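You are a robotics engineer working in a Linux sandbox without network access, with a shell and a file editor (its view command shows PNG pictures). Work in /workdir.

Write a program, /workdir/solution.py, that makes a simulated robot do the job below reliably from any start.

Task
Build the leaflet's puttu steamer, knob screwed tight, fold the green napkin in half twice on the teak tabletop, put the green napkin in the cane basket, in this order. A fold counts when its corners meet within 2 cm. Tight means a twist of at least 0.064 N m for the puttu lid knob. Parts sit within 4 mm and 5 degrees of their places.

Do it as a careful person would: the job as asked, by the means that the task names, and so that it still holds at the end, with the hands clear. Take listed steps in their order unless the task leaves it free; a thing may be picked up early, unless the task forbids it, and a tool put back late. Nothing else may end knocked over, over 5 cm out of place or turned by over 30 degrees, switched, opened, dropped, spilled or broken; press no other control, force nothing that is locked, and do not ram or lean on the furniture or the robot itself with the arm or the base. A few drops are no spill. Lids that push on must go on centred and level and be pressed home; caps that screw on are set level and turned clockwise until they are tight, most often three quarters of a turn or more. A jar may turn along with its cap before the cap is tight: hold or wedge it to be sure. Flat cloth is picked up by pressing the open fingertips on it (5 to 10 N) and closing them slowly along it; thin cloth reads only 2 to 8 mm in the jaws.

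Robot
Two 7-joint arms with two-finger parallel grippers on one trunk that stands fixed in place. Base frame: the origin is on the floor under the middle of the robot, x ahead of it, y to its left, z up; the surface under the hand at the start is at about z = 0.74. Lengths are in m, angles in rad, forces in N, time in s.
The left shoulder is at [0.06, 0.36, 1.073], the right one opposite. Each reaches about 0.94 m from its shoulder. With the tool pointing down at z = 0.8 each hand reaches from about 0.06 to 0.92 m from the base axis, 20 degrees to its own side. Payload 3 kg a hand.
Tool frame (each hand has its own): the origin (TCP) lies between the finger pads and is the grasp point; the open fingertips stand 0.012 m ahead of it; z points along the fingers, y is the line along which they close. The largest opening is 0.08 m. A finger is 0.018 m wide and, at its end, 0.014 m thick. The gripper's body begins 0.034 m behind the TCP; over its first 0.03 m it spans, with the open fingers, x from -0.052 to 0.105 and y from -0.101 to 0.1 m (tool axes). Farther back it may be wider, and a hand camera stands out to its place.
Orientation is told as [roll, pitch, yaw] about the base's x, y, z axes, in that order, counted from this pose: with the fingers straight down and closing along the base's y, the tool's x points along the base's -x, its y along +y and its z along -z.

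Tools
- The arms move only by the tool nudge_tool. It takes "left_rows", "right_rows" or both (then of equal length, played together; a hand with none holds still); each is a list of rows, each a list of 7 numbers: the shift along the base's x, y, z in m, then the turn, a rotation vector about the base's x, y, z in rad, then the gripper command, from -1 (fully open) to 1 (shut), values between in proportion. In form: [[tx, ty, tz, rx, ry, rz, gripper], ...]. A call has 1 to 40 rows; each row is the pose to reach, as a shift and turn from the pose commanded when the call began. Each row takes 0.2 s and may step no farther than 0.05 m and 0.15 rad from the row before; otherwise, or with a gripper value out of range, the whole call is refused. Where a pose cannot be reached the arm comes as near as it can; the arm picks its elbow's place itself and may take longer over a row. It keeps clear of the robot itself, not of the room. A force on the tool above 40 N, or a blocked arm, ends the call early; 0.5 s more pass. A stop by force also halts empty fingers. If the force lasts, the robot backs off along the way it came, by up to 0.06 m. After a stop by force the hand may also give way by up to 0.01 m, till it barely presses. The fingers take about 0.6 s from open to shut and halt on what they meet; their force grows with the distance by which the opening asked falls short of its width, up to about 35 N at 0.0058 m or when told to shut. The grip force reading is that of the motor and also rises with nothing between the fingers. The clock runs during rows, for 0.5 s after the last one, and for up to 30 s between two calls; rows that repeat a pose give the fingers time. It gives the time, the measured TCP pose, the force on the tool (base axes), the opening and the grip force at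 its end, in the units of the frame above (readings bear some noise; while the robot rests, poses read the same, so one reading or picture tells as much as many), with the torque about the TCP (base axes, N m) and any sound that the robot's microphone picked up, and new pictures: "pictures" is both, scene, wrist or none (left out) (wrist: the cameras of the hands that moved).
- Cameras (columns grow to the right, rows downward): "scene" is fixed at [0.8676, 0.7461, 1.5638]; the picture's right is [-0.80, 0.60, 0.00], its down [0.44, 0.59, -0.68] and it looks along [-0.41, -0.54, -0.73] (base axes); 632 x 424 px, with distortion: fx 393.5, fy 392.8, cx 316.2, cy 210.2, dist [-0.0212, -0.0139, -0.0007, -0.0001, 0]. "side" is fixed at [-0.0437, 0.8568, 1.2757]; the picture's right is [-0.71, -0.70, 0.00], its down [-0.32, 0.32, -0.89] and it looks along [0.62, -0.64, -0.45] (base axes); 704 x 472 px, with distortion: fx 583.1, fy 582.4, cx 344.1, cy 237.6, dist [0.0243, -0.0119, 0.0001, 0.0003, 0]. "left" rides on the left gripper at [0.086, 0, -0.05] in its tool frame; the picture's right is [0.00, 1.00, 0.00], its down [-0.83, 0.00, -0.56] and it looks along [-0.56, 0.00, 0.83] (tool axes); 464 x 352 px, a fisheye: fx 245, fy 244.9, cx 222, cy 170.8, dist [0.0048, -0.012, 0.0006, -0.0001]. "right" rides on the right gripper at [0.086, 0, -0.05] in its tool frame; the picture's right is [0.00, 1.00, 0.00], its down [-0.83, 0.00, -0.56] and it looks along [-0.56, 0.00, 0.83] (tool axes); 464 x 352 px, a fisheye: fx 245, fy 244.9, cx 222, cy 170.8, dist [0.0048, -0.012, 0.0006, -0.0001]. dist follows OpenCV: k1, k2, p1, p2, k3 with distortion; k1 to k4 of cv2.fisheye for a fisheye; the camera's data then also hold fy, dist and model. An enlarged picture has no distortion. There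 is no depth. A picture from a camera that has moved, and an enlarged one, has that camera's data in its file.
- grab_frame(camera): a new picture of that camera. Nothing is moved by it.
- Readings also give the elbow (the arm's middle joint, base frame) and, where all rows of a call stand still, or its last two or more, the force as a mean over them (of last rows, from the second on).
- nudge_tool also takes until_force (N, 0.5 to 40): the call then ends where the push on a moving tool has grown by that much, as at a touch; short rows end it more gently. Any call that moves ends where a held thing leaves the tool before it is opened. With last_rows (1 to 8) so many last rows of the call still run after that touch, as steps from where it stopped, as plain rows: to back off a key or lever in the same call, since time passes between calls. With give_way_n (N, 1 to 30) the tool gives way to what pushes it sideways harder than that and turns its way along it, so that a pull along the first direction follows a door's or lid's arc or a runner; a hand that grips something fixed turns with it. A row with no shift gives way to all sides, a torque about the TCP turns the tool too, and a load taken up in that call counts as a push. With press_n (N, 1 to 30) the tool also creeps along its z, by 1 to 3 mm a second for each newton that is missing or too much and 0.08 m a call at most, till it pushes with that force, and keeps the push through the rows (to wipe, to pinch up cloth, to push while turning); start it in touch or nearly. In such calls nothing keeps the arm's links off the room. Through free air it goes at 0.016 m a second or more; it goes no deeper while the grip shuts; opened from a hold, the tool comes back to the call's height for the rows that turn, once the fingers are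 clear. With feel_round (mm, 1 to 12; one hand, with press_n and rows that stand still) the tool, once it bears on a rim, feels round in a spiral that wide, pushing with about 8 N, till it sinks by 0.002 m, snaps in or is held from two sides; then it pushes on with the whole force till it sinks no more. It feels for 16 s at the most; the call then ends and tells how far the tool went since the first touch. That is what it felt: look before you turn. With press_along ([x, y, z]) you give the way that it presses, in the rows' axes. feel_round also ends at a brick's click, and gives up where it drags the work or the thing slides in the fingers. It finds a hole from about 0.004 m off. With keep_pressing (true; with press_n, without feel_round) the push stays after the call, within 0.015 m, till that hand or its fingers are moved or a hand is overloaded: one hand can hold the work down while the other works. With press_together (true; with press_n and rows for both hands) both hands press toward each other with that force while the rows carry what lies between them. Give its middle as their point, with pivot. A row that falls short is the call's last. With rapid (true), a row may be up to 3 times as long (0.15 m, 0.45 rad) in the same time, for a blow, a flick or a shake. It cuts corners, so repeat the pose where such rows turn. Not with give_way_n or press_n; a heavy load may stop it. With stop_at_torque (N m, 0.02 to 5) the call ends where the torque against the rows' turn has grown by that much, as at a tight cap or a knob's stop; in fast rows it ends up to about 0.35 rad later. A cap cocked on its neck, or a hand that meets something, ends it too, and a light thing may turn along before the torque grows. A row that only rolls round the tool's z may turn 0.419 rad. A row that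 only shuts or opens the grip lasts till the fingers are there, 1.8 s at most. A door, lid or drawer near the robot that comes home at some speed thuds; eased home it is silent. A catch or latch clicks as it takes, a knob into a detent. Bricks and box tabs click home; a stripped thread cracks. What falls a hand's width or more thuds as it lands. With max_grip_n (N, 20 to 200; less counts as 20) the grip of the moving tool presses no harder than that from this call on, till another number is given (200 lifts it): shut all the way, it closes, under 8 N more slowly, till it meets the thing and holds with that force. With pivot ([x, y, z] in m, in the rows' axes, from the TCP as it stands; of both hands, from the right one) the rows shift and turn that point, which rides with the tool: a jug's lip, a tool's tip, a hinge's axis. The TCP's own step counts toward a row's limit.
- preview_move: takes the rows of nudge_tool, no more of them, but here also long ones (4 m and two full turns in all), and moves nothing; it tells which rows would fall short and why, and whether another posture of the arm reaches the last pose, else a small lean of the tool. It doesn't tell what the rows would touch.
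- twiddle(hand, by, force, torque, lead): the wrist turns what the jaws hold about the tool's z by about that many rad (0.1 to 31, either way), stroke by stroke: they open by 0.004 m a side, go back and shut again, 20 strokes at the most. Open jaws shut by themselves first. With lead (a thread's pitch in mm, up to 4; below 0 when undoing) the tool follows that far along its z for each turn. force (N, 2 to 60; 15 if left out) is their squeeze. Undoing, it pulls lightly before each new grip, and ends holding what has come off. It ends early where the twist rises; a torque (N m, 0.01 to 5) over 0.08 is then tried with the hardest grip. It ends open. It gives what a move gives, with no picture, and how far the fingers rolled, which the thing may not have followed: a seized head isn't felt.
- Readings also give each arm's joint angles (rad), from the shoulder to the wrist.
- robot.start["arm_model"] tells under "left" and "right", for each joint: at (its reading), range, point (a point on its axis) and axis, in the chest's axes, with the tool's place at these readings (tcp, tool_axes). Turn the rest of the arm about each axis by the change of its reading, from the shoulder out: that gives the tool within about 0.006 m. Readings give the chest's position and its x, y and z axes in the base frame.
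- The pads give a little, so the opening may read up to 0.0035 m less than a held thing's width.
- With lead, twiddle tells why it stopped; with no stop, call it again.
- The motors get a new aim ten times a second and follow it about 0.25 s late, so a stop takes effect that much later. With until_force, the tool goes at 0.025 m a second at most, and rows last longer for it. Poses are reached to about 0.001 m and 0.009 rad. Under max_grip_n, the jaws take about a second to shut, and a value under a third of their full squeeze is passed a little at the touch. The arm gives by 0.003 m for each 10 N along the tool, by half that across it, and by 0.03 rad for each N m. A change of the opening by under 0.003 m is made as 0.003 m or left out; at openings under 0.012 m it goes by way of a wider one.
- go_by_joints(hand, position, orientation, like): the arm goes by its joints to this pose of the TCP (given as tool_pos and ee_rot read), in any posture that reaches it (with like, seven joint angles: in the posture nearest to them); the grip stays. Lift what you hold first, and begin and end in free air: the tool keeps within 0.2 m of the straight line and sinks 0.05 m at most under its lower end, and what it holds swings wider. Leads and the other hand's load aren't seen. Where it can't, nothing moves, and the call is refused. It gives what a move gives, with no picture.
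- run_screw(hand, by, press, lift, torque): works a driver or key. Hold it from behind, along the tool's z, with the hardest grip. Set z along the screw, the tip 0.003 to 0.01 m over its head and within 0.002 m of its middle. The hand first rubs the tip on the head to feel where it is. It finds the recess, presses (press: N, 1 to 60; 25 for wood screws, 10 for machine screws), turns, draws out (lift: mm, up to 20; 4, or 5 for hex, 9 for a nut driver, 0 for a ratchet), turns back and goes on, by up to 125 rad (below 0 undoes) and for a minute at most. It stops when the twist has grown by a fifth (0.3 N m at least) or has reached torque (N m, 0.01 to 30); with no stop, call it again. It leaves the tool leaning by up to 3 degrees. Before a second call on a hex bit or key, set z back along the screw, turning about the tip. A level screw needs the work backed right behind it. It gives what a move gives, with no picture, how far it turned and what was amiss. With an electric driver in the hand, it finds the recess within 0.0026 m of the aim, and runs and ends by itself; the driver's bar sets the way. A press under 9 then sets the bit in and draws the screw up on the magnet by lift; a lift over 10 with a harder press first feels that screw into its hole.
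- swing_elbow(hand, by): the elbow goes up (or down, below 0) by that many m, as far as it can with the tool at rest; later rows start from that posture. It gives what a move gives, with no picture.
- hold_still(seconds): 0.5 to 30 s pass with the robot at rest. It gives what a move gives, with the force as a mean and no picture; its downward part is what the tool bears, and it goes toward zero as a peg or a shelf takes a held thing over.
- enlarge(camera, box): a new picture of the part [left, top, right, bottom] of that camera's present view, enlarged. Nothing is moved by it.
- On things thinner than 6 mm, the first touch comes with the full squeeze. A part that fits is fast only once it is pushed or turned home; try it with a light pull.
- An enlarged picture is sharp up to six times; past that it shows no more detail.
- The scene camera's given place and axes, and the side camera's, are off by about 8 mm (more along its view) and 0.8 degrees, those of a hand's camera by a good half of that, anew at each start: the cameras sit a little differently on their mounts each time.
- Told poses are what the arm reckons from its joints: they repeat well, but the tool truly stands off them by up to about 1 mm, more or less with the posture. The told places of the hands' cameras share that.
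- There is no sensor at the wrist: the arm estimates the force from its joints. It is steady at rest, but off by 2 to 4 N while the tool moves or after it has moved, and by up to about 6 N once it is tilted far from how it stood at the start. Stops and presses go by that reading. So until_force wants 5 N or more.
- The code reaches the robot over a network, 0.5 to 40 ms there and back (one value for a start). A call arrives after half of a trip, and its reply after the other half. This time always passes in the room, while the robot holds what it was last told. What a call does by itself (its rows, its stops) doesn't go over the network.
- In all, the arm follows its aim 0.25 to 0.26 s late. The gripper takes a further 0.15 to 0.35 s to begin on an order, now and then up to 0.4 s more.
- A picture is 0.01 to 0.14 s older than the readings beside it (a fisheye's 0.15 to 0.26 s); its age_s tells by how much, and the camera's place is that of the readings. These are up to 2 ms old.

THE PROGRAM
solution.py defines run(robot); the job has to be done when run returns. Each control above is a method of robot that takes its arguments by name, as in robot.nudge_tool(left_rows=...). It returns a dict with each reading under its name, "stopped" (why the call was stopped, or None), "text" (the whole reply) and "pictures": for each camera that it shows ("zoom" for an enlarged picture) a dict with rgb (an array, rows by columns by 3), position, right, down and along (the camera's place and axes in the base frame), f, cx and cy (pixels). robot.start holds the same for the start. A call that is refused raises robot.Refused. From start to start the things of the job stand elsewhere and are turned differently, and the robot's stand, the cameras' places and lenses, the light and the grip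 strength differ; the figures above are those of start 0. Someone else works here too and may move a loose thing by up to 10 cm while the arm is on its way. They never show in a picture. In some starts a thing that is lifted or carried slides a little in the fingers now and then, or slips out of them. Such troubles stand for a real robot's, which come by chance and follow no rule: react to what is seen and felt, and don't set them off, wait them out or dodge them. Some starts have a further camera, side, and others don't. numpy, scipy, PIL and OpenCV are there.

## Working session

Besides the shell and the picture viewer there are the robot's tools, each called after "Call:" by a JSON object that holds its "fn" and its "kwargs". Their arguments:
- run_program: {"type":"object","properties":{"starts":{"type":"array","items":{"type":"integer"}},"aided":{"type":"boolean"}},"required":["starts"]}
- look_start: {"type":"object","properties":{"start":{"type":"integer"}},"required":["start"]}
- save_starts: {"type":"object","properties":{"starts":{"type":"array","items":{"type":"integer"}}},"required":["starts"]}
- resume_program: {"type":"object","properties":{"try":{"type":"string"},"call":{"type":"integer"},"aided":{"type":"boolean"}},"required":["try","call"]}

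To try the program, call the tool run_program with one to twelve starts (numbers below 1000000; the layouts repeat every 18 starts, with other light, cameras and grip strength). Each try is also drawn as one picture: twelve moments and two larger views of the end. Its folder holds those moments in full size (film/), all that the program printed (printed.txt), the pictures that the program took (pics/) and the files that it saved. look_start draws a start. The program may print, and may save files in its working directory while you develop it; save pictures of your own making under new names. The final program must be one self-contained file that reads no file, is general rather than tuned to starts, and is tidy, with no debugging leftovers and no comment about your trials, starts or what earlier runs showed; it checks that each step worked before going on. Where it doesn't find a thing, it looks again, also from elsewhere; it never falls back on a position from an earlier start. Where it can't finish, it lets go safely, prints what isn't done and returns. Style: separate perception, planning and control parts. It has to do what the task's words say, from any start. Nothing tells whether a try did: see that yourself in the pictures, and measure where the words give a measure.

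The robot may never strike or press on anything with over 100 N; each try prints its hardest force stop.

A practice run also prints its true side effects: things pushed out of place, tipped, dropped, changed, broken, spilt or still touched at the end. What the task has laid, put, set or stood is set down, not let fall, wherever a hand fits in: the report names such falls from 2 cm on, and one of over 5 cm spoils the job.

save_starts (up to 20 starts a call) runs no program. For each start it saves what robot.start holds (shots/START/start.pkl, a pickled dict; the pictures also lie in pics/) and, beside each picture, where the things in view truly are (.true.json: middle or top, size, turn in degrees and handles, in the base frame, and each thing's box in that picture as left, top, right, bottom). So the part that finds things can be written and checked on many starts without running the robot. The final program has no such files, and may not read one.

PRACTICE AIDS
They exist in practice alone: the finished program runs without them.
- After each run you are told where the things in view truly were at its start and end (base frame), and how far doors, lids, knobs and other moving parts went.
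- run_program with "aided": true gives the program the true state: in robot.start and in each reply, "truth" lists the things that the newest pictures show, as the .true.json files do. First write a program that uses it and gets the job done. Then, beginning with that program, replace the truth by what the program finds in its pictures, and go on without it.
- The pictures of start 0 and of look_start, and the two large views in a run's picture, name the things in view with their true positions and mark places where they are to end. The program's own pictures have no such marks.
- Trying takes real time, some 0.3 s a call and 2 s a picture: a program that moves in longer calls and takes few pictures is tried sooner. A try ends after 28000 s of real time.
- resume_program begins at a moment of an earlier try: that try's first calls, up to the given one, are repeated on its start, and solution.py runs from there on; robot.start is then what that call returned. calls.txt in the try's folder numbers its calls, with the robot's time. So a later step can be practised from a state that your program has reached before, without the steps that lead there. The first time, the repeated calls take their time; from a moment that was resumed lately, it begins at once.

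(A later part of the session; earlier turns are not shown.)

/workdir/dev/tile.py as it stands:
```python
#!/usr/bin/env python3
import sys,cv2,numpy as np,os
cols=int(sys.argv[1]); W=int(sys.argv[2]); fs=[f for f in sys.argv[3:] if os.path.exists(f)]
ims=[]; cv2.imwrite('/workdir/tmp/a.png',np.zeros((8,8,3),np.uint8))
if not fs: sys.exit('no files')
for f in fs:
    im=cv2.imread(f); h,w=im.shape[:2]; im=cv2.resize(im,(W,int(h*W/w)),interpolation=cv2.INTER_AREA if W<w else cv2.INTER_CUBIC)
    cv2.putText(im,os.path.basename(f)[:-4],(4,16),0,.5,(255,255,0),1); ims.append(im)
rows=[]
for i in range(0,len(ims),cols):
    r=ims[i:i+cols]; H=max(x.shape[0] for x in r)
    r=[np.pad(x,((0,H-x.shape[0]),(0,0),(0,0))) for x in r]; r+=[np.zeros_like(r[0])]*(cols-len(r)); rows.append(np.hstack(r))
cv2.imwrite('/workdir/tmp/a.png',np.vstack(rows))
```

```bash
cd /workdir; cat src/60_rig.py src/62_pilot.py; cat dev/exp.sh; cat tmp/e_f1.py
```

```text
# ---------------------------------------------------------------------------
# Control: the robot's calls
# ---------------------------------------------------------------------------

ROW_TIME = 0.2
MAX_ROWS = 40


class Rig:
    """The robot with its latest readings, moved by absolute poses."""

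    def __init__(self, robot):
        self.robot = robot
        self.readings = dict(robot.start)
        chest = Pose(np.array(self.readings["chest position"]), np.array(self.readings["chest axes"]).T)
        self.arms = {hand: ArmModel(robot.start["arm_model"][hand], chest) for hand in HANDS}
        self.opening = {hand: FULL_OPENING if self.width(hand) > 0.02 else 0.0 for hand in HANDS}

    def call(self, control, **arguments):
        try:
            reply = getattr(self.robot, control)(**arguments)
        except self.robot.Refused as refusal:
            raise StepFailed(f"{control} was refused: {refusal}") from refusal
        self.readings.update(reply)
        return reply

    def pose(self, hand):
        axes = Rotation.from_euler("xyz", self.readings[hand + "_ee_rot"]).as_matrix() @ FINGERS_DOWN
        return Pose(np.array(self.readings[hand + "_tool_pos"]), axes)

    def joints(self, hand):
        return np.array(self.readings[hand + "_joint angles"])

    def width(self, hand):
        return self.readings[hand + "_grip_width"]

    def force(self, hand):
        return np.array(self.readings[hand + "_wrist_force"])

    def wait(self, seconds):
        self.call("hold_still", seconds=seconds)

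    def play(self, steps, go_on=False, **options):
        """Play {hand: [(pose, opening), ...]} and give the last reply; with go_on, a loss of what is held does not end it."""
        total, done = len(next(iter(steps.values()))), 0
        while True:
            rows = {}
            for hand, row_goals in steps.items():
                start = self.pose(hand)
                rows[hand] = np.array([np.r_[pose.p - start.p, turn_vector(pose.R @ start.R.T), 1 - 2 * opening / FULL_OPENING]
                                       for pose, opening in row_goals[done:done + MAX_ROWS]])
                if done and norm(rows[hand][0, :3]) > 0.045:
                    return self.play({hand: [(self.pose(hand).blend(goals[done][0], 0.5), goals[done][1]), *goals[done:]]
                                      for hand, goals in steps.items()}, go_on, **options)
            turned = np.max([norm(r[:, 3:6]) for r in rows.values()], axis=0)
            count = int(np.argmax(turned > 2.8)) or len(turned)
            reply = self.call("nudge_tool", **{hand + "_rows": r[:count].tolist() for hand, r in rows.items()}, **options)
            lost = go_on and re.search(r"row (\d+).*left the tool", reply["stopped"] or "")
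            done += int(lost[1]) if lost else count
            for hand, row_goals in steps.items():
                self.opening[hand] = row_goals[done - 1][1]
            if lost:
                reply["stopped"] = None
            if done == total or reply["stopped"] or "out of reach" in reply["text"]:
                return reply

    def follow(self, paths, speed=0.2, spin=0.6, rest=0, **options):
        """Take the hands through their waypoints {hand: [pose, ...]} together."""
        steps = {hand: [] for hand in paths}
        legs = {hand: list(itertools.pairwise([self.pose(hand), *path])) for hand, path in paths.items()}
        for leg in zip(*legs.values()):
            seconds = max(max(norm(b.p - a.p) / speed, norm(turn_vector(b.R @ a.R.T)) / spin) for a, b in leg)
            count = max(1, int(np.ceil(seconds / ROW_TIME - 0.1)))
            for hand, (a, b) in zip(paths, leg):
                steps[hand] += [(a.blend(b, (i + 1) / count), self.opening[hand]) for i in range(count)]
        return self.play({hand: rows + rows[-1:] * rest for hand, rows in steps.items()}, **options)

    def glide(self, paths, within=0.003, **options):
        """As follow, but the hands have to arrive; a small miss is corrected."""
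        for _ in range(3):
            reply = self.follow(paths, **options)
            paths = {hand: path[-1:] for hand, path in paths.items()}
            miss = max(max(norm(self.pose(hand).p - goal.p), 0.06 * norm(turn_vector(self.pose(hand).R @ goal.R.T)))
                       for hand, (goal,) in paths.items())
            if reply["stopped"] or miss < within or "out of reach" in reply["text"]:
                break
        if reply["stopped"] or miss > 0.006:
            raise StepFailed(f"a hand did not get to its place ({reply['stopped'] or 'out of reach'})")

    def move(self, hand, *path, **options):
        return self.glide({hand: path}, **options)

    def swing(self, hand, pose):
        """Go to a pose in free air, by the joints where the arm has to change its posture."""
        joints, margin = (x[0] for x in self.arms[hand].solve([pose]))
        if margin < 0:
            raise StepFailed(f"the {hand} hand cannot reach {np.round(pose.p, 2)}")
        angles = Rotation.from_matrix(pose.R @ FINGERS_DOWN).as_euler("xyz")
        self.call("go_by_joints", hand=hand, position=pose.p.tolist(), orientation=angles.tolist(), like=joints.tolist())

    def jaws(self, hands, *openings, **options):
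        """Take the fingers of the hands through the openings."""
        return self.play({hand: [(self.pose(hand), opening) for opening in openings] for hand in hands}, go_on=True, **options)


# ---------------------------------------------------------------------------
# Control: moving about the room and looking
# ---------------------------------------------------------------------------

class Pilot:
    """Takes the hands from place to place and keeps the picture of the room."""

    def __init__(self, robot):
        self.rig, self.room, self.mount = Rig(robot), Room(), Mount()

    def space(self, without=()):
        return Space(self.rig.arms, self.room, without)

    def travel(self, hand, goal):
        """Go to the goal, straight if it is near and the way is free, else over everything and down on it from above."""
        rig, space = self.rig, self.space()
        if space.is_short_way(hand, rig.pose(hand), goal, rig.joints(hand)):
            rig.move(hand, goal, spin=0.7)
            return
        up, over = space.route(hand, rig.pose(hand), goal, rig.opening[hand])
        if norm(up.p - rig.pose(hand).p) > 0.005:
            rig.follow({hand: [up]})
        try:
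            rig.swing(hand, over)
        except StepFailed:
            rig.swing(hand, space.parked(hand))
            rig.swing(hand, over)
        if norm(goal.p - rig.pose(hand).p) > 0.004:
            rig.move(hand, goal)

    def park(self, hand):
        place = self.space().parked(hand)
        if norm(self.rig.pose(hand).p - place.p) > 0.05:
            self.travel(hand, place)

    def lens(self):
        return self.rig.call("grab_frame", camera=LOOKER)["pictures"][LOOKER]

    def picture(self, points=None, margin=0.0):
        """A picture from the looking hand, enlarged round the points if any are given."""
        rig = self.rig
        tool, opening = rig.pose(LOOKER), rig.width(LOOKER)
        if points is None:
            return View(rig.call("grab_frame", camera=LOOKER)["pictures"][LOOKER], tool, opening, self.mount)
        pixels = vec(self.lens["cx"], self.lens["cy"]) + self.lens["f"] * sight_angles(tool, points)
        border = self.lens["f"] * margin / norm(points.mean(axis=0) - tool @ CAMERA_MOUNT)
        box = np.array([pixels.min(axis=0) - border, pixels.max(axis=0) + border]).clip(0, self.lens["rgb"].shape[1::-1])
        return View(rig.call("enlarge", camera=LOOKER, box=box.astype(int).ravel().tolist())["pictures"]["zoom"], tool, opening, self.mount)

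    def look(self, points, margin, distances, elevations, yaws=ALL_ROUND):
        self.park(other(LOOKER))
        self.travel(LOOKER, plan_look(self.space(), self.rig.joints(LOOKER), points, distances, elevations, yaws))
        self.rig.wait(0.5)
        return self.picture(points, margin)

    def look_round(self, points, margin, distances, elevations, count):
        """Pictures of the points from so many sides, as far apart as can be reached, so that the camera's errors cancel."""
        views = [self.look(points, margin, distances, elevations)]
        for apart in (2.9, 2.3, 1.5, 1.5, 1.0)[2 * (count > 2):]:
            taken = np.array([heading(points.mean(axis=0) - view.told.p) for view in views])
            if len(views) < count:
                with contextlib.suppress(StepFailed):
                    views.append(self.look(points, margin, distances, elevations, ALL_ROUND[np.abs(wrap(ALL_ROUND[:, None] - taken)).min(axis=1) > apart]))
        return views

    def overviews(self):
        """Pictures of the whole table from high up."""
        self.park(other(LOOKER))
        for side in (0.2, 0.35, 0.05):
            self.travel(LOOKER, viewpoint(vec(0.56, side, TABLE), 0.58, np.pi, 1.5, 0.1))
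            self.rig.wait(0.5)
            yield self.picture()

    def overlook(self):
        """Find the table and its furniture in one picture, and give that picture."""
        for view in self.overviews():
            try:
                self.mount.cast = colour_cast(view)
                vars(self.room).update(vars(find_room(view)))
                return view
            except StepFailed as trouble:
                print(f"Looking over the table: {trouble}.")
        raise StepFailed("the table with the board and the basket cannot be made out")

    def survey(self):
        """Find everything, and with the board as a gauge the true place of the hand's camera."""
        room, overview = self.room, self.overlook()
        views = self.look_round(room.board @ (BOARD.corners * (1.15, 1.5, 1)), 0.02, (0.42, 0.38, 0.46), (1.2, 1.35, 1.05), 3)
        board = fit({BOARD: room.board}, [overview, *views], (0.012, 0.008, 0.005, 0.003, 0.002, 0.0015), mount=self.mount)[BOARD]
        vars(room).update(vars(find_room(overview)), board=board, napkin=rough_napkin(overview))
        for part in (POT, LID, NOZZLE, CUP, SIEVE, KNOB):
            pose = find_part(part, views, room)
            if pose is not None:
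                room.parts[part] = pose
        room.parts = fit({BOARD: board, **room.parts}, [overview, *views], FINE, mount=self.mount)
        room.board = room.parts.pop(BOARD)
        for part in PARTS:
            if part not in room.parts:
                room.parts[part] = self.search(part)

    def search(self, part):
        """Look for a part ever farther from where it was last seen."""
        room = self.room
        first = room.parts[part].p if part in room.parts else room.board.p
        middles = [first, *sorted((vec(room.front + 0.24, y, TABLE) for y in np.arange(-0.2, room.ends[1] - 0.1, 0.25)), key=lambda p: norm(p - first))]
        for middle, size in zip(middles, [0.15] + [0.24] * len(middles)):
            pose = find_part(part, self.look_round(middle + ring(size, 0, 8), 0.02, (0.38, 0.43, 0.33), (1.2, 1.35, 1.05), 2), room)
            if pose is not None:
                return pose
        raise StepFailed(f"the {part.name} is nowhere to be seen")

    def inspect(self, part, pose):
        """The part's pose as seen from close by, or None if it is not there."""
        middle = np.array([pose @ (UP * part.height / 2)])
        margin = 0.03 + (0.09 if part.handle else max(part.radius, part.height / 2))
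        distances = 0.16 + part.height / 2 + vec(0, 0.03, 0.07, 0.12)
        views = self.look_round(middle, margin, distances, (1.15, 1.0, 1.3), 2)
        pose = find_part(part, views, self.room)
        if part is not KNOB or pose is None:
            return pose
        if right_way_up(pose, views) is None:
            yaws = heading(pose.axis) + np.add.outer((0, np.pi), (0, -0.25, 0.25, -0.45, 0.45)).ravel()
            views.append(self.look(middle, margin, distances, (0.65, 0.8), yaws))
            pose = refine(part, pose, views)[0]
        return right_way_up(pose, views) or pose

    def locate(self, part):
        """Find the part, wherever it is now, and note its pose."""
        for attempt in range(3):
            if attempt or part not in self.room.parts:
                self.room.parts[part] = self.search(part)
            pose = self.inspect(part, self.room.parts[part])
            if pose is not None:
                self.room.parts[part] = pose
                return pose
        raise StepFailed(f"the {part.name} cannot be made out")


#!/bin/bash
# solution.py = all sources + debug helpers + experiment from stdin
cd /workdir; cat src/*.py dev/dbg.py - > solution.py; python3 -m py_compile solution.py
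@guarded
def run(P):
    import traceback
    KEEP[0]=False
    P.survey(); log('mount',P.mount.error*1000,'front',P.room.front)
    for S in PARTS: tcheck('survey',S,P.room.parts.get(S))
    B=Builder(P)
    try: B.build(); log('BUILT t',P.rig.readings['time'],'#%d'%P.rig.ncall)
    except Exception: log(traceback.format_exc())
    F=Folder(P); F.fold_and_stow(); log('STOWED',dists()[1])
```

```bash
cd /workdir; grep -n "def move_pot" -A28 runs/034_start3/solution.py | head -70; grep -n "def survey" -B1 -A14 runs/034_start3/solution.py | tail -22; cat tmp/a_common.py | head -60; sed -n 1,60p src/64_steamer.py
```

```text
1753:def move_pot(P):
1754-    g=P.rig; R=P.room; L='left'; site=building_site(P.space()); S=P.space([POT]); pot=R.parts[POT]; log('site',site,'board',R.board.p)
1755-    ys=ALL_ROUND; a=[Pose(pot.p+UP*.082,pointing_down(y)) for y in ys]; b=[Pose(site+UP*.082,pointing_down(y)) for y in ys]
1756-    ea,eb=S.ease(L,a,.05)[0],S.ease(L,b,.05)[0]; i=np.argmax(np.minimum(ea,eb)); log('ease',ea[i],eb[i])
1757-    g.jaws([L],.01); P.travel(L,a[i].raised(.06)); g.move(L,a[i],speed=.08); g.jaws([L],.03,.04,.05,.08)
1758-    g.move(L,a[i].raised(.15)); g.move(L,at:=b[i].raised(.15)); g.move(L,b[i].raised(.015)); g.follow({L:[b[i].raised(-.015)]},until_force=6)
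1759-    g.jaws([L],.015); g.move(L,b[i].raised(.12)); g.jaws([L],.08)
1760-    c=Pose(site,np.eye(3)); R.parts[POT]=c
1761-SH={'n':0,'tag':'a'}
1762-_look=Folder.look
1763-def look(F):
1764-    N=_look(F); SH['n']+=1; name=SH['name']='n%02d%s'%(SH['n'],SH['tag']); SH['N']=N
1765-    keep(name,F.view); cd(name); cv2.imwrite(name+'.png',draw_nap(N,F.view,TRUTH))
1766-    log(name,'share %.2f flat %.2f'%(N.share,N.flatness),'call',F.rig.ncall,'t',F.rig.readings['time'],'real %.0f'%(time.time()-T0),'rect',bounding_rectangle(N.outline)[1]); return N
1767-Folder.look=look
1768-_co=Folder.carry_out
1769-def carry_out(F,C):
1770-    name=SH['name']; H=C.hang; im=draw_nap(SH['N'],F.view,TRUTH,[q.p for q in H.pinches]); fl=(H.pinches[0].R[:,0]@(H.pinches[0].p-SH['N'].middle))<0
1771-    log(' PLAN',name,'n',len(H.pinches),'span %.3f'%H.span,'flip',fl,'lean',H.lean,'end',C.end.p,'ang %.0f sweep %.0f'%(np.degrees(heading(C.end.R[:,0])),np.degrees(C.sweep)),{h[0]:(i,int(np.sign(y))) for h,(i,y) in C.grips.items()})
1772-    cv2.putText(im,'%s %.0f'%('FLIP' if fl else 'unfl',np.degrees(heading(C.end.R[:,0]))),(90,im.shape[0]-8),0,.8,(255,255,255),2); cv2.imwrite(name+'.png',im)
1773-    try: _co(F,C)
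1774-    except StepFailed as e: log(' FAILED',e); raise
1775-Folder.carry_out=carry_out
1776-_taut=Folder.draw_taut
1777-def taut(s,c,span):
1778-    r=_taut(s,c,span); log('  taut %.3f -> %.3f'%(c.hang.span,r)); return r
1779-Folder.draw_taut=taut
1780-_pinch=Folder.pinch
1781-def pinch(s,p,o):
1742-    except StepFailed as e: log('closeup',name,e)
1743:def survey(P):
1744-    g=P.rig; P.park('right'); g.swing('left',viewpoint(vec(.56,.2,.74),.58,np.pi,1.5,.1)); g.wait(.5)
1745-    o=P.picture(); P.mount.cast=colour_cast(o); R=find_room(o); vars(P.room).update(vars(R)); R=P.room; keep('over',o)
1746-    R.parts[POT]=Pose(R.board.p+UP*.01,np.eye(3)); pts=R.board@(BOARD.corners*(1.15,1.5,1)); V=[]
1747-    for i,y in enumerate((np.pi,-1.2,.9)):
1748-        V.append(P.look(pts,.02,(.42,.38,.46),(1.2,1.35,1.05),y+np.arange(-2,3)*.2)); keep('s%d'%i,V[-1])
1749-    R.board=fit({BOARD:R.board},[o]+V,(.012,.008,.005,.003,.002,.0015),mount=P.mount)[BOARD]
1750-    N=find_room(o); R.front,R.basket,R.leaflet=N.front,N.basket,N.leaflet; log('mount',P.mount.error*1000,'front',R.front,R.ends)
1751-    plan=whole_table(o); R.napkin=plan.outline(napkin_patch(plan))[::10]
1752-    R.parts={S:tpose(S) for S in PARTS}
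1753-def move_pot(P):
1754-    g=P.rig; R=P.room; L='left'; site=building_site(P.space()); S=P.space([POT]); pot=R.parts[POT]; log('site',site,'board',R.board.p)
1755-    ys=ALL_ROUND; a=[Pose(pot.p+UP*.082,pointing_down(y)) for y in ys]; b=[Pose(site+UP*.082,pointing_down(y)) for y in ys]
1756-    ea,eb=S.ease(L,a,.05)[0],S.ease(L,b,.05)[0]; i=np.argmax(np.minimum(ea,eb)); log('ease',ea[i],eb[i])
1757-    g.jaws([L],.01); P.travel(L,a[i].raised(.06)); g.move(L,a[i],speed=.08); g.jaws([L],.03,.04,.05,.08)
def tcheck(tag,S,q):
    t=TRUTH.get(NAMES[S])
    if t and q is not None: log('  ',tag,S.name,'err',np.round(1000*(q@vec(.0245*(S is CUP),0,S.height/2)-t['centre']),1),'tilt %.0f/%d'%(np.degrees(angle_between(q.axis,UP)),t['tilt']),'true',t['centre'],t['yaw'])
    else: log('  ',tag,S.name,'NONE',t and t['centre'])
CNT=[0]; KEEP=[True]
_lr=Pilot.look
def _lk(P,*a,**k):
    v=_lr(P,*a,**k); CNT[0]+=1
    if KEEP[0]: keep('v%02d'%CNT[0],v)
    return v
Pilot.look=_lk
_insp=Pilot.inspect
def inspect(P,S,q):
    n=CNT[0]; r=_insp(P,S,q); tcheck('inspect v%d-%d #%d t%s'%(n+1,CNT[0],P.rig.ncall,P.rig.readings['time']),S,r); return r
Pilot.inspect=inspect
_low=Builder.lower
def lower(B,goal):
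    h=_low(B,goal); log('   lower',B.grip.part.name,'h %.1f'%(1000*h),'dxy',np.round(1000*(B.tool.p-goal.p)[:2],1),'w',B.rig.width('left'),'F',B.rig.force('left')); tcheck('held',B.grip.part,B.room.parts[B.grip.part]); return h
Builder.lower=lower
_cl=Builder.close
def close(B,g):
    try: _cl(B,g)
    finally: log('   close',g.part.name,'pitch %.1f'%g.pitch,B.rig.width('left'),g.width)
Builder.close=close
_add=Builder.add
def add(B,S):
    _add(B,S); B.pilot.picture(); log('ADDED',S.name,'#%d'%B.rig.ncall,'t',B.rig.readings['time'],'real %.0f'%(time.time()-T0),'foot',B.foot); tlog('on',*[x for x in B.stack+[S] if NAMES[x] in TRUTH])
Builder.add=add
_sc=Builder.screw
def screw(B,a,n):
    z=B.tool.p[2]; y=[TRUTH[NAMES[S]]['yaw'] for S in (KNOB,LID,CUP)]; _sc(B,a,n); log('   screw %.1f sunk %.1f'%(n,1000*(z-B.tool.p[2])),'yaws',y,[TRUTH[NAMES[S]]['yaw'] for S in (KNOB,LID,CUP)],'T',B.rig.readings['left_wrist_torque'])
Builder.screw=screw
def print(*a): log('PRINT',*a); builtins.print(*a)
# ---------------------------------------------------------------------------
# Control: the steamer
# ---------------------------------------------------------------------------

TOUCH_FORCE = 6
SEAT_TOLERANCE = 0.0035
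THREAD_TURNS, THREAD_PITCH = 3, 0.001
ROLL_SPEED = 0.7
MOST_REGRIPS, MOST_MISHAPS = 6, 14


class Builder:
    """Stacks the parts on one upright axis.

    Each part is drawn onto the tool's axis by two grips a quarter turn apart; the height at which it then comes
    to rest on the stack tells whether it is in its seat.
    """

    def __init__(self, pilot):
        self.pilot, self.rig, self.room = pilot, pilot.rig, pilot.room
        self.stack, self.foot, self.grip, self.last_setting = [], None, None, None

    @property
    def tool(self):
        return self.rig.pose(BUILDER)

    @property
    def joints(self):
        return self.rig.joints(BUILDER)

    def locate(self, part):
        return settled(self.room, part, self.pilot.locate(part))

    def is_holding(self):
        width = self.rig.width(BUILDER)
        return self.grip is not None and width > 0.0005 and abs(width - self.grip.width) < (0.0025 if self.grip.part is KNOB else 0.005)

    def check_hold(self):
        if not self.is_holding():
            raise StepFailed(f"the {self.grip.part.name} is not in the fingers")

    def creep(self, goal):
        """Move slowly to the goal; tells whether a touch ended the move."""
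        return bool(self.rig.follow({BUILDER: [goal]}, speed=0.022, until_force=TOUCH_FORCE)["stopped"])

    def press(self, force, rows=4):
        return self.rig.play({BUILDER: [(self.tool, self.rig.opening[BUILDER])] * rows}, press_n=force)

    def close(self, grip):
        self.grip = grip
        self.rig.jaws([BUILDER], grip.asked, grip.asked)
        if not self.is_holding():
            self.rig.jaws([BUILDER], grip.asked, grip.asked)
        self.check_hold()

    def open(self, opening):
        self.rig.jaws([BUILDER], opening, opening)
        self.grip = None

    def withdraw(self):
```

```bash
cd /workdir; cat src/42_clearance.py; cat dev/t_lays.py; cat src/40_kinematics.py
```

```text
# ---------------------------------------------------------------------------
# Planning: room for the hand and the arm
# ---------------------------------------------------------------------------

ARM_BALLS = 8


def hand_boxes(opening):
    """The gripper as boxes (low corner, high corner) in the tool frame; the four of the fingers come first."""
    half = opening / 2
    boxes = []
    for side in (-1, 1):
        boxes.append([(-0.009, side * half, -0.008), (0.009, side * (half + 0.014), FINGERTIP)])
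        boxes.append([(-0.011, side * half, -0.034), (0.011, side * (half + 0.027), -0.008)])
    boxes += [[(-0.03, -0.102, -0.11), (0.03, 0.102, -0.034)], [(-0.053, -0.04, -0.11), (0.107, 0.04, -0.034)],
              [(-0.06, -0.06, -0.25), (0.06, 0.06, -0.11)]]
    return np.sort(np.array(boxes), axis=1)


def hand_clearance(poses, boxes, points, most=0.03):
    """For each pose, the least distance from the boxes to the points."""
    room = np.full(len(poses), most)
    middles, halves = boxes.mean(axis=1).astype(np.float32), (np.diff(boxes, axis=1)[:, 0] / 2).astype(np.float32)
    for i, pose in enumerate(poses):
        local = ((points - pose.p) @ pose.R).astype(np.float32)
        local = local[((local > boxes[:, 0].min(axis=0) - most) & (local < boxes[:, 1].max(axis=0) + most)).all(axis=1)]
        if len(local):
            outside = np.abs(local[:, None] - middles) - halves
            room[i] = min(most, (norm(np.maximum(outside, 0)) + np.minimum(outside.max(axis=2), 0)).min())
    return room


def arm_balls(arm, joints):
    """The arm from the elbow to the fingers as balls, the hand's last: centres for each row of joint angles, and radii."""
    p, R, points, axes = arm.forward(joints)
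    elbow, wrist, side = points[:, 3], points[:, 4], axes[:, 5]
    balls = [(wrist + share * (elbow - wrist), 0.075) for share in (0.25, 0.5, 0.75, 1.0)]
    balls += [(wrist + way * side, 0.062) for way in (-0.05, 0.05)]
    balls += [(p + R @ vec(*place), radius) for *place, radius in (
        (0, 0, -0.24, 0.055), (0, 0, -0.18, 0.055), (0, 0.035, -0.125, 0.05), (0, -0.035, -0.125, 0.05),
        (0, 0, -0.07, 0.038), (0, 0.07, -0.07, 0.038), (0, -0.07, -0.07, 0.038), (0.086, 0, -0.055, 0.026),
        (0, 0.03, -0.012, 0.022), (0, -0.03, -0.012, 0.022))]
    return np.stack([centre for centre, _ in balls], axis=1), np.array([radius for _, radius in balls])


def gap_between(first, second):
    """The least gap between two sets of balls, row by row."""
    (a, a_radii), (b, b_radii) = first, second
    return (norm(a[:, :, None] - b[:, None]) - a_radii[:, None] - b_radii).min(axis=(1, 2))


class Space:
    """Judges hand poses by their ease: 1 where there is room to spare, below 0 where the pose cannot be taken."""

    def __init__(self, arms, room, without=()):
        self.arms, self.room = arms, room
        self.points = room.obstacles(without)
        self.tree = cKDTree(self.points)

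    def parked(self, hand):
        return Pose(vec(0.4, 0.55, 1.13) if hand == "left" else vec(0.38, self.room.ends[0] + 0.18, 1.05), pointing_down())

    def hand_room(self, poses, opening, most=0.03):
        boxes = hand_boxes(opening)
        corners = np.array([corner for box in boxes[4:] for corner in itertools.product(*box.T)])
        corners = np.array([pose @ corners for pose in poses])
        to_room = np.minimum(corners[..., 2] - self.room.floor(corners), self.room.to_walls(corners) - 0.02).min(axis=1)
        return np.minimum(hand_clearance(poses, boxes, self.points, most), to_room)

    def arm_room(self, hand, joints):
        centres, radii = arm_balls(self.arms[hand], joints)
        to_things = np.minimum(self.tree.query(centres, distance_upper_bound=0.15)[0], centres[..., 2] - TABLE)
        return (np.minimum(self.room.to_walls(centres), to_things) - radii)[:, :ARM_BALLS].min(axis=1)

    def ease(self, hand, poses, opening, berth=0.012):
        """The ease of each pose, and the joint angles for it."""
        joints, margin = self.arms[hand].solve(poses)
        ease = np.minimum((margin - 0.02) / 0.15, self.arm_room(hand, joints) / 0.03).clip(None, 1)
        open_ones = np.flatnonzero(ease > 0)
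        if len(open_ones):
            room = self.hand_room([poses[i] for i in open_ones], opening, berth + 0.002)
            ease[open_ones] = np.minimum(ease[open_ones], (room - 0.002) / berth)
        return ease, joints

    def mutual_ease(self, joints, most=1):
        """The ease that the two arms leave each other, for rows of joint angles {hand: rows}."""
        return ((gap_between(*(arm_balls(self.arms[hand], joints[hand]) for hand in HANDS)) + 0.04) / 0.05).clip(None, most)

    def lone_ease(self, hand, poses, opening, berth=0.012):
        """As ease, while the other hand is parked."""
        ease, joints = self.ease(hand, poses, opening, berth)
        idle = self.arms[other(hand)].solve([self.parked(other(hand))])[0]
        return np.minimum(ease, 2 * self.mutual_ease({hand: joints, other(hand): idle}, 2) - 2), joints

    def path_ease(self, paths, opening):
        """The least ease along the paths {hand: poses}, which are to be followed without a change of posture."""
        solved = {hand: (self.ease if len(paths) == 2 else self.lone_ease)(hand, path, opening) for hand, path in paths.items()}
        joints = {hand: rows for hand, (_, rows) in solved.items()}
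        if max(np.abs(np.diff(rows, axis=0)).max() for rows in joints.values()) > 1.5:
            return -1.0
        return min([ease.min() for ease, _ in solved.values()] + ([self.mutual_ease(joints).min()] if len(paths) == 2 else []))

    def relaxed(self, hand, pose, least_lean=0.0):
        """The pose leaned so that the wrist is within easy reach and before the shelf; the higher the hand, the more it may lean."""
        shoulder = self.arms[hand].shoulder
        outward = level(pose.p - shoulder)
        wrist = shoulder + unit(outward) * np.clip(norm(outward), 0.36, 0.7 - 0.35 * max(0.0, pose.p[2] - 1.0))
        if pose.p[2] > SHELF_UNDERSIDE - 0.42:
            wrist[0] = min(wrist[0], self.room.front + SHELF_SETBACK - 0.14)
        lean = level(pose.p - wrist) / 0.22
        most = np.clip(4 * (pose.p[2] - TABLE - 0.04), least_lean, 0.55)
        return pose.nudged(np.r_[0, 0, 0, np.cross(unit(lean), UP) * min(norm(lean), most)])

    def lifted(self, hand, pose, height):
        """The pose raised to at least that height, and kept off the shoulder, where the arm could not fold enough."""
        rise = max(0.0, height - pose.p[2])
        outward = level(pose.p - 0.2 * pose.axis - self.arms[hand].shoulder)
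        return pose.shifted(UP * rise + unit(outward) * np.clip(0.33 - norm(outward), 0, rise / 2))

    def is_short_way(self, hand, start, goal, joints):
        """Whether the hand can go straight to a near goal with room to spare, and the arm's posture has not strayed."""
        if norm(goal.p - start.p) > 0.2 or norm(turn_vector(goal.R @ start.R.T)) > 2.2:
            return False
        ease, angles = self.lone_ease(hand, [start.blend(goal, share) for share in np.linspace(0, 1, 12)], FULL_OPENING, 0.02)
        return ease[1:-1].min() > 0.5 and np.abs(np.diff(np.r_[[joints], angles], axis=0)).max() < 0.4

    def route(self, hand, start, goal, opening):
        """The lowest poses over start and goal between which the arm can swing by its joints."""
        arm, routes = self.arms[hand], []
        for height in np.arange(0.88, 1.2, 0.06):
            ends = [self.lifted(hand, pose, height) for pose in (start, goal)]
            joints, margins = arm.solve(ends)
            between = np.linspace(*joints, 14)[1:-1]
            poses = [Pose(p, R) for p, R in zip(*arm.forward(between)[:2])]
            room = min(self.arm_room(hand, between).min(), self.hand_room(poses, opening, 0.05).min())
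            routes.append((min(room, 0.04) - (margins[1] < 0) - 0.5 * (margins[0] < 0), ends))
            if routes[-1][0] >= 0.04:
                break
        return max(routes, key=lambda route: route[0])[1]


# ---------------------------------------------------------------------------
# Planning: where to look from
# ---------------------------------------------------------------------------

LOOKER = "left"
ALL_ROUND = np.arange(24) * np.pi / 12


def viewpoint(point, distance, yaw, elevation, above_axis=0.2):
    """The tool pose from which the hand camera sees the point a little above its axis, clear of the fingers."""
    R = turn(UP * yaw) @ turn(vec(0, elevation - np.pi / 2 + CAMERA_SLANT - above_axis, 0)) @ FINGERS_DOWN
    sight = vec(-np.sin(CAMERA_SLANT - above_axis), 0, np.cos(CAMERA_SLANT - above_axis))
    return Pose(point - R @ (distance * sight + CAMERA_MOUNT), R)


def sight_angles(tool, points):
    """The angles (to the right, downward) at which the hand camera sees the points."""
    local = (tool.inverse() @ points - CAMERA_MOUNT) @ turn(vec(0, -CAMERA_SLANT, 0))
    off_axis = np.arctan2(norm(local[:, :2]), local[:, 2])
    return unit(local[:, 1::-1] * (1, -1)) * off_axis[:, None]


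def share_in_sight(tool, points):
    right, down = sight_angles(tool, points).T
    return np.mean((np.abs(right) < 0.85) & (down > -0.67) & (down < 0.28))


def plan_look(space, joints, points, distances, elevations, yaws):
    """The easiest pose from which the looking hand sees the points; joints are its present angles."""
    middle = (points.min(axis=0) + points.max(axis=0)) / 2
    options = list(itertools.product(enumerate(distances), enumerate(elevations), yaws))
    poses = [viewpoint(middle, distance, yaw, elevation) for (_, distance), (_, elevation), yaw in options]
    if not poses:
        raise StepFailed("there is no side left from which to look")
    ease, angles = space.lone_ease(LOOKER, poses, FULL_OPENING, 0.025)
    ranks = np.array([first + second for (first, _), (second, _), _ in options])
    shown = np.array([share_in_sight(pose, points) for pose in poses])
    score = np.where(ease > 0, np.minimum(ease, 0.7) + 3 * shown - 0.1 * ranks - 0.03 * np.abs(angles - joints).max(axis=1), -np.inf)
    if not np.isfinite(score.max()):
        raise StepFailed(f"there is no place from which to look at {np.round(middle, 2)}")
    return poses[np.argmax(score)]


exec(open('/workdir/dev/lib.py').read())
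def room_of(T):
    R=Room(); t=T['teak tabletopT']['top']; R.front=t[0]-.39; R.ends=(t[1]-.7775,t[1]+.7775)
    fp=lambda n,off: frame(at_height(T[n]['centre'],TABLE),np.radians(T[n]['yaw']+off))
    R.board=fp('yellow prep board',90); R.basket=fp('cane basket',90); R.leaflet=fp('puttu steamer leaflet',90)@frame(vec(-.0965,0,0),0)
    R.parts={POT:Pose(np.array(T['puttu pot']['centre'])-UP*.049,np.eye(3))}; return R
def nap(v,R):
    c=np.array(v.truth['green napkin']['corners']+v.truth['green napkin']['own_corners'])
    return Napkin(Plan(v,c.min(0)-.09,c.max(0)+.09,TABLE+.002),R.front)
src=open('/workdir/dev/dbg.py').read(); exec(src[src.index('def draw_nap'):src.index('def restore')])
if __name__=='__main__':
  os.makedirs('/workdir/tmp/pl',exist_ok=True); os.system('rm -f /workdir/tmp/pl/*')
  for n,f in enumerate(sys.argv[1:]):
    v=vload(f); R=room_of(v.truth); N=nap(v,R); S=Space(Rig(FakeRobot(0)).arms,R); t=time.time(); D=lambda q:np.degrees(heading(q.R[:,0]))
    try:
        if N.is_folded(2): C=plan_stowing(S,N,bounding_rectangle(N.outline)[0])
        elif N.is_folded(1): C=plan_second_fold(S,N)
        elif N.is_folded(0):
            sh=Sheet(N); C=(plan_smoothing(S,sh,[]) or plan_spreading(S,N,[])) if sh.faults.any() else plan_first_fold(S,sh)
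            print('   faults',sh.faults*1,[(plan_stroke(S,sh,k) or '-')[0] for k in np.flatnonzero(sh.faults)])
        else: C=plan_spreading(S,N,[])
        if C is None: print(f,"NONE"); continue
        H=C.hang; kind='plough' if C.lay.plough else 'stow' if H.pinned else 'fold' if H.length<.2 else 'one' if not H.span else 'thru' if H.slack>.041 else 'hem'
        print(f[9:],'%.2f'%N.share,kind,'span %.3f widest %.3f'%(H.span,C.widest_span()),'pick %.0f'%D(H.edge),C.lay.end.p[:2]-[R.front,0],'%.0f merit %.1f'%(D(C.lay.end),C.lay.merit),'%.1fs'%(time.time()-t),flush=True)
        im=draw_nap(N,v,v.truth,list(H.points)); cv2.putText(im,'%s %.0f>%.0f'%(kind,D(H.edge),D(C.lay.end)),(90,im.shape[0]-8),0,.8,(255,255,255),2); cv2.imwrite('/workdir/tmp/pl/%02d.png'%n,im)
    except StepFailed as e: print(f,e)
# ---------------------------------------------------------------------------
# Planning: reach
# ---------------------------------------------------------------------------

class ArmModel:
    """Forward and inverse kinematics of one arm, for many poses at once."""

    def __init__(self, model, chest):
        self.reference = np.array(model["at"])
        self.low, self.high = np.array(model["range"]).T
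        self.points = chest @ np.array(model["point"])
        self.axes = unit(np.array(model["axis"]) @ chest.R.T)
        self.tool = chest @ Pose(np.array(model["tcp"]), Rotation.from_matrix(np.array(model["tool_axes"]).T).as_matrix())
        self.shoulder = self.points[0]
        self.handed = np.sign(self.axes[0, 2])

    def azimuth(self, point):
        return heading(point - self.shoulder)

    def forward(self, joints):
        """Tool places, tool axes, and the joints' points and axes for rows of joint angles."""
        count = len(joints)
        R, p = np.tile(np.eye(3), (count, 1, 1)), np.zeros((count, 3))
        points, axes = np.empty((count, 7, 3)), np.empty((count, 7, 3))
        for j in range(7):
            points[:, j], axes[:, j] = R @ self.points[j] + p, R @ self.axes[j]
            R = R @ turn(np.outer(joints[:, j] - self.reference[j], self.axes[j]))
            p = points[:, j] - R @ self.points[j]
        return R @ self.tool.p + p, R @ self.tool.R, points, axes

    def solve(self, poses):
        """Elbow-up joint angles for the poses, and how far each keeps from the joints' ends (rad)."""
        goal_p, goal_R = np.array([q.p for q in poses]), np.array([q.R for q in poses])
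        wrist = goal_p - 0.2 * goal_R[:, :, 2] - self.shoulder
        azimuth = np.arctan2(wrist[:, 1], wrist[:, 0])
        yaw = np.arctan2(-goal_R[:, 1, 0] - goal_R[:, 0, 1], goal_R[:, 1, 1] - goal_R[:, 0, 0])
        middle = (self.low + self.high) / 2
        joints = np.tile(vec(0, 0.4, 0, 2.0, 0, 0.75, 0), (len(poses), 1))
        joints[:, 0] = self.handed * azimuth
        joints[:, 6] = middle[6] + wrap(self.handed * (azimuth - yaw) - middle[6])
        for step in range(30):
            p, R, points, axes = self.forward(joints)
            error = np.c_[goal_p - p, 0.3 * turn_vector(goal_R @ R.transpose(0, 2, 1))]
            J = np.concatenate([np.cross(axes, p[:, None] - points), 0.3 * axes], axis=2)
            J[:, 2] *= 0.0 if step < 22 else 0.5
            change = (J @ np.linalg.solve(J.transpose(0, 2, 1) @ J + 3e-4 * np.eye(6), error[..., None]))[..., 0]
            change *= np.minimum(1.0, 0.4 / np.maximum(np.abs(change).max(axis=1), 1e-9))[:, None]
            joints = np.clip(joints + change, self.low, self.high)
        room = np.minimum(joints - self.low, self.high - joints)
        room[:, 3] = np.minimum(self.high[3] - joints[:, 3], (joints[:, 3] - 0.55) / 2)
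        return joints, np.where(norm(error) < 0.002, room.min(axis=1), -norm(error))

    def yaw(self, joints):
        """About how far the tool is turned round the vertical, counting whole turns."""
        return self.handed * (joints[..., 0] - joints[..., 6])
```

```bash
cd /workdir; R=runs/045_start; python3 dev/tile.py 6 330 ${R}131/n0[1-5].png ${R}131/n10.png ${R}131/n1[234].png ${R}131/n10_s.png ${R}134/n0[1-5].png ${R}135/n0[2-6].png ${R}143/n0[6-9].png ${R}143/n1[0-4].png ${R}142/n06.png; for s in 126 128 129 130 131 134 135 136 139 142 143; do grep -h "^mount" runs/045_start$s/log.txt; done
```

```text
mount [ 1.7247  0.9767 -0.0139  6.1858  2.076   5.821 ] front 0.29380000000000006
mount [ -2.7421  -2.6985   1.5222   1.9927   6.5739 -15.442 ] front 0.338
mount [ -1.3649  -4.8422   6.7      6.1389   6.8911 -12.4314] front 0.28800000000000003
mount [ 5.0893 -0.8594 -1.4864 -1.8076  0.9484  2.7222] front 0.24200000000000002
mount [ 3.1865  1.8076 -2.4929 -8.6309  0.5938 -7.7378] front 0.39
mount [  2.6643   0.7983  -1.9771 -10.8933   2.7382   1.0285] front 0.33999999999999997
mount [-0.5453  2.3989  1.539  -4.2985 -0.2841 -0.0845] front 0.33999999999999997
mount [ -1.3924  -2.5262  -3.1711  -3.1562   2.2726 -15.9638] front 0.29200000000000004
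mount [ -0.8332   0.7566  -3.71   -11.0076   2.2534  -1.6979] front 0.29200000000000004
mount [ 7.2332  0.0152  5.8441 -3.2232  7.6396 -9.689 ] front 0.29200000000000004
mount [-1.1447  1.0639  6.6092  4.7969  1.1237 -4.5405] front 0.23800000000000002
```

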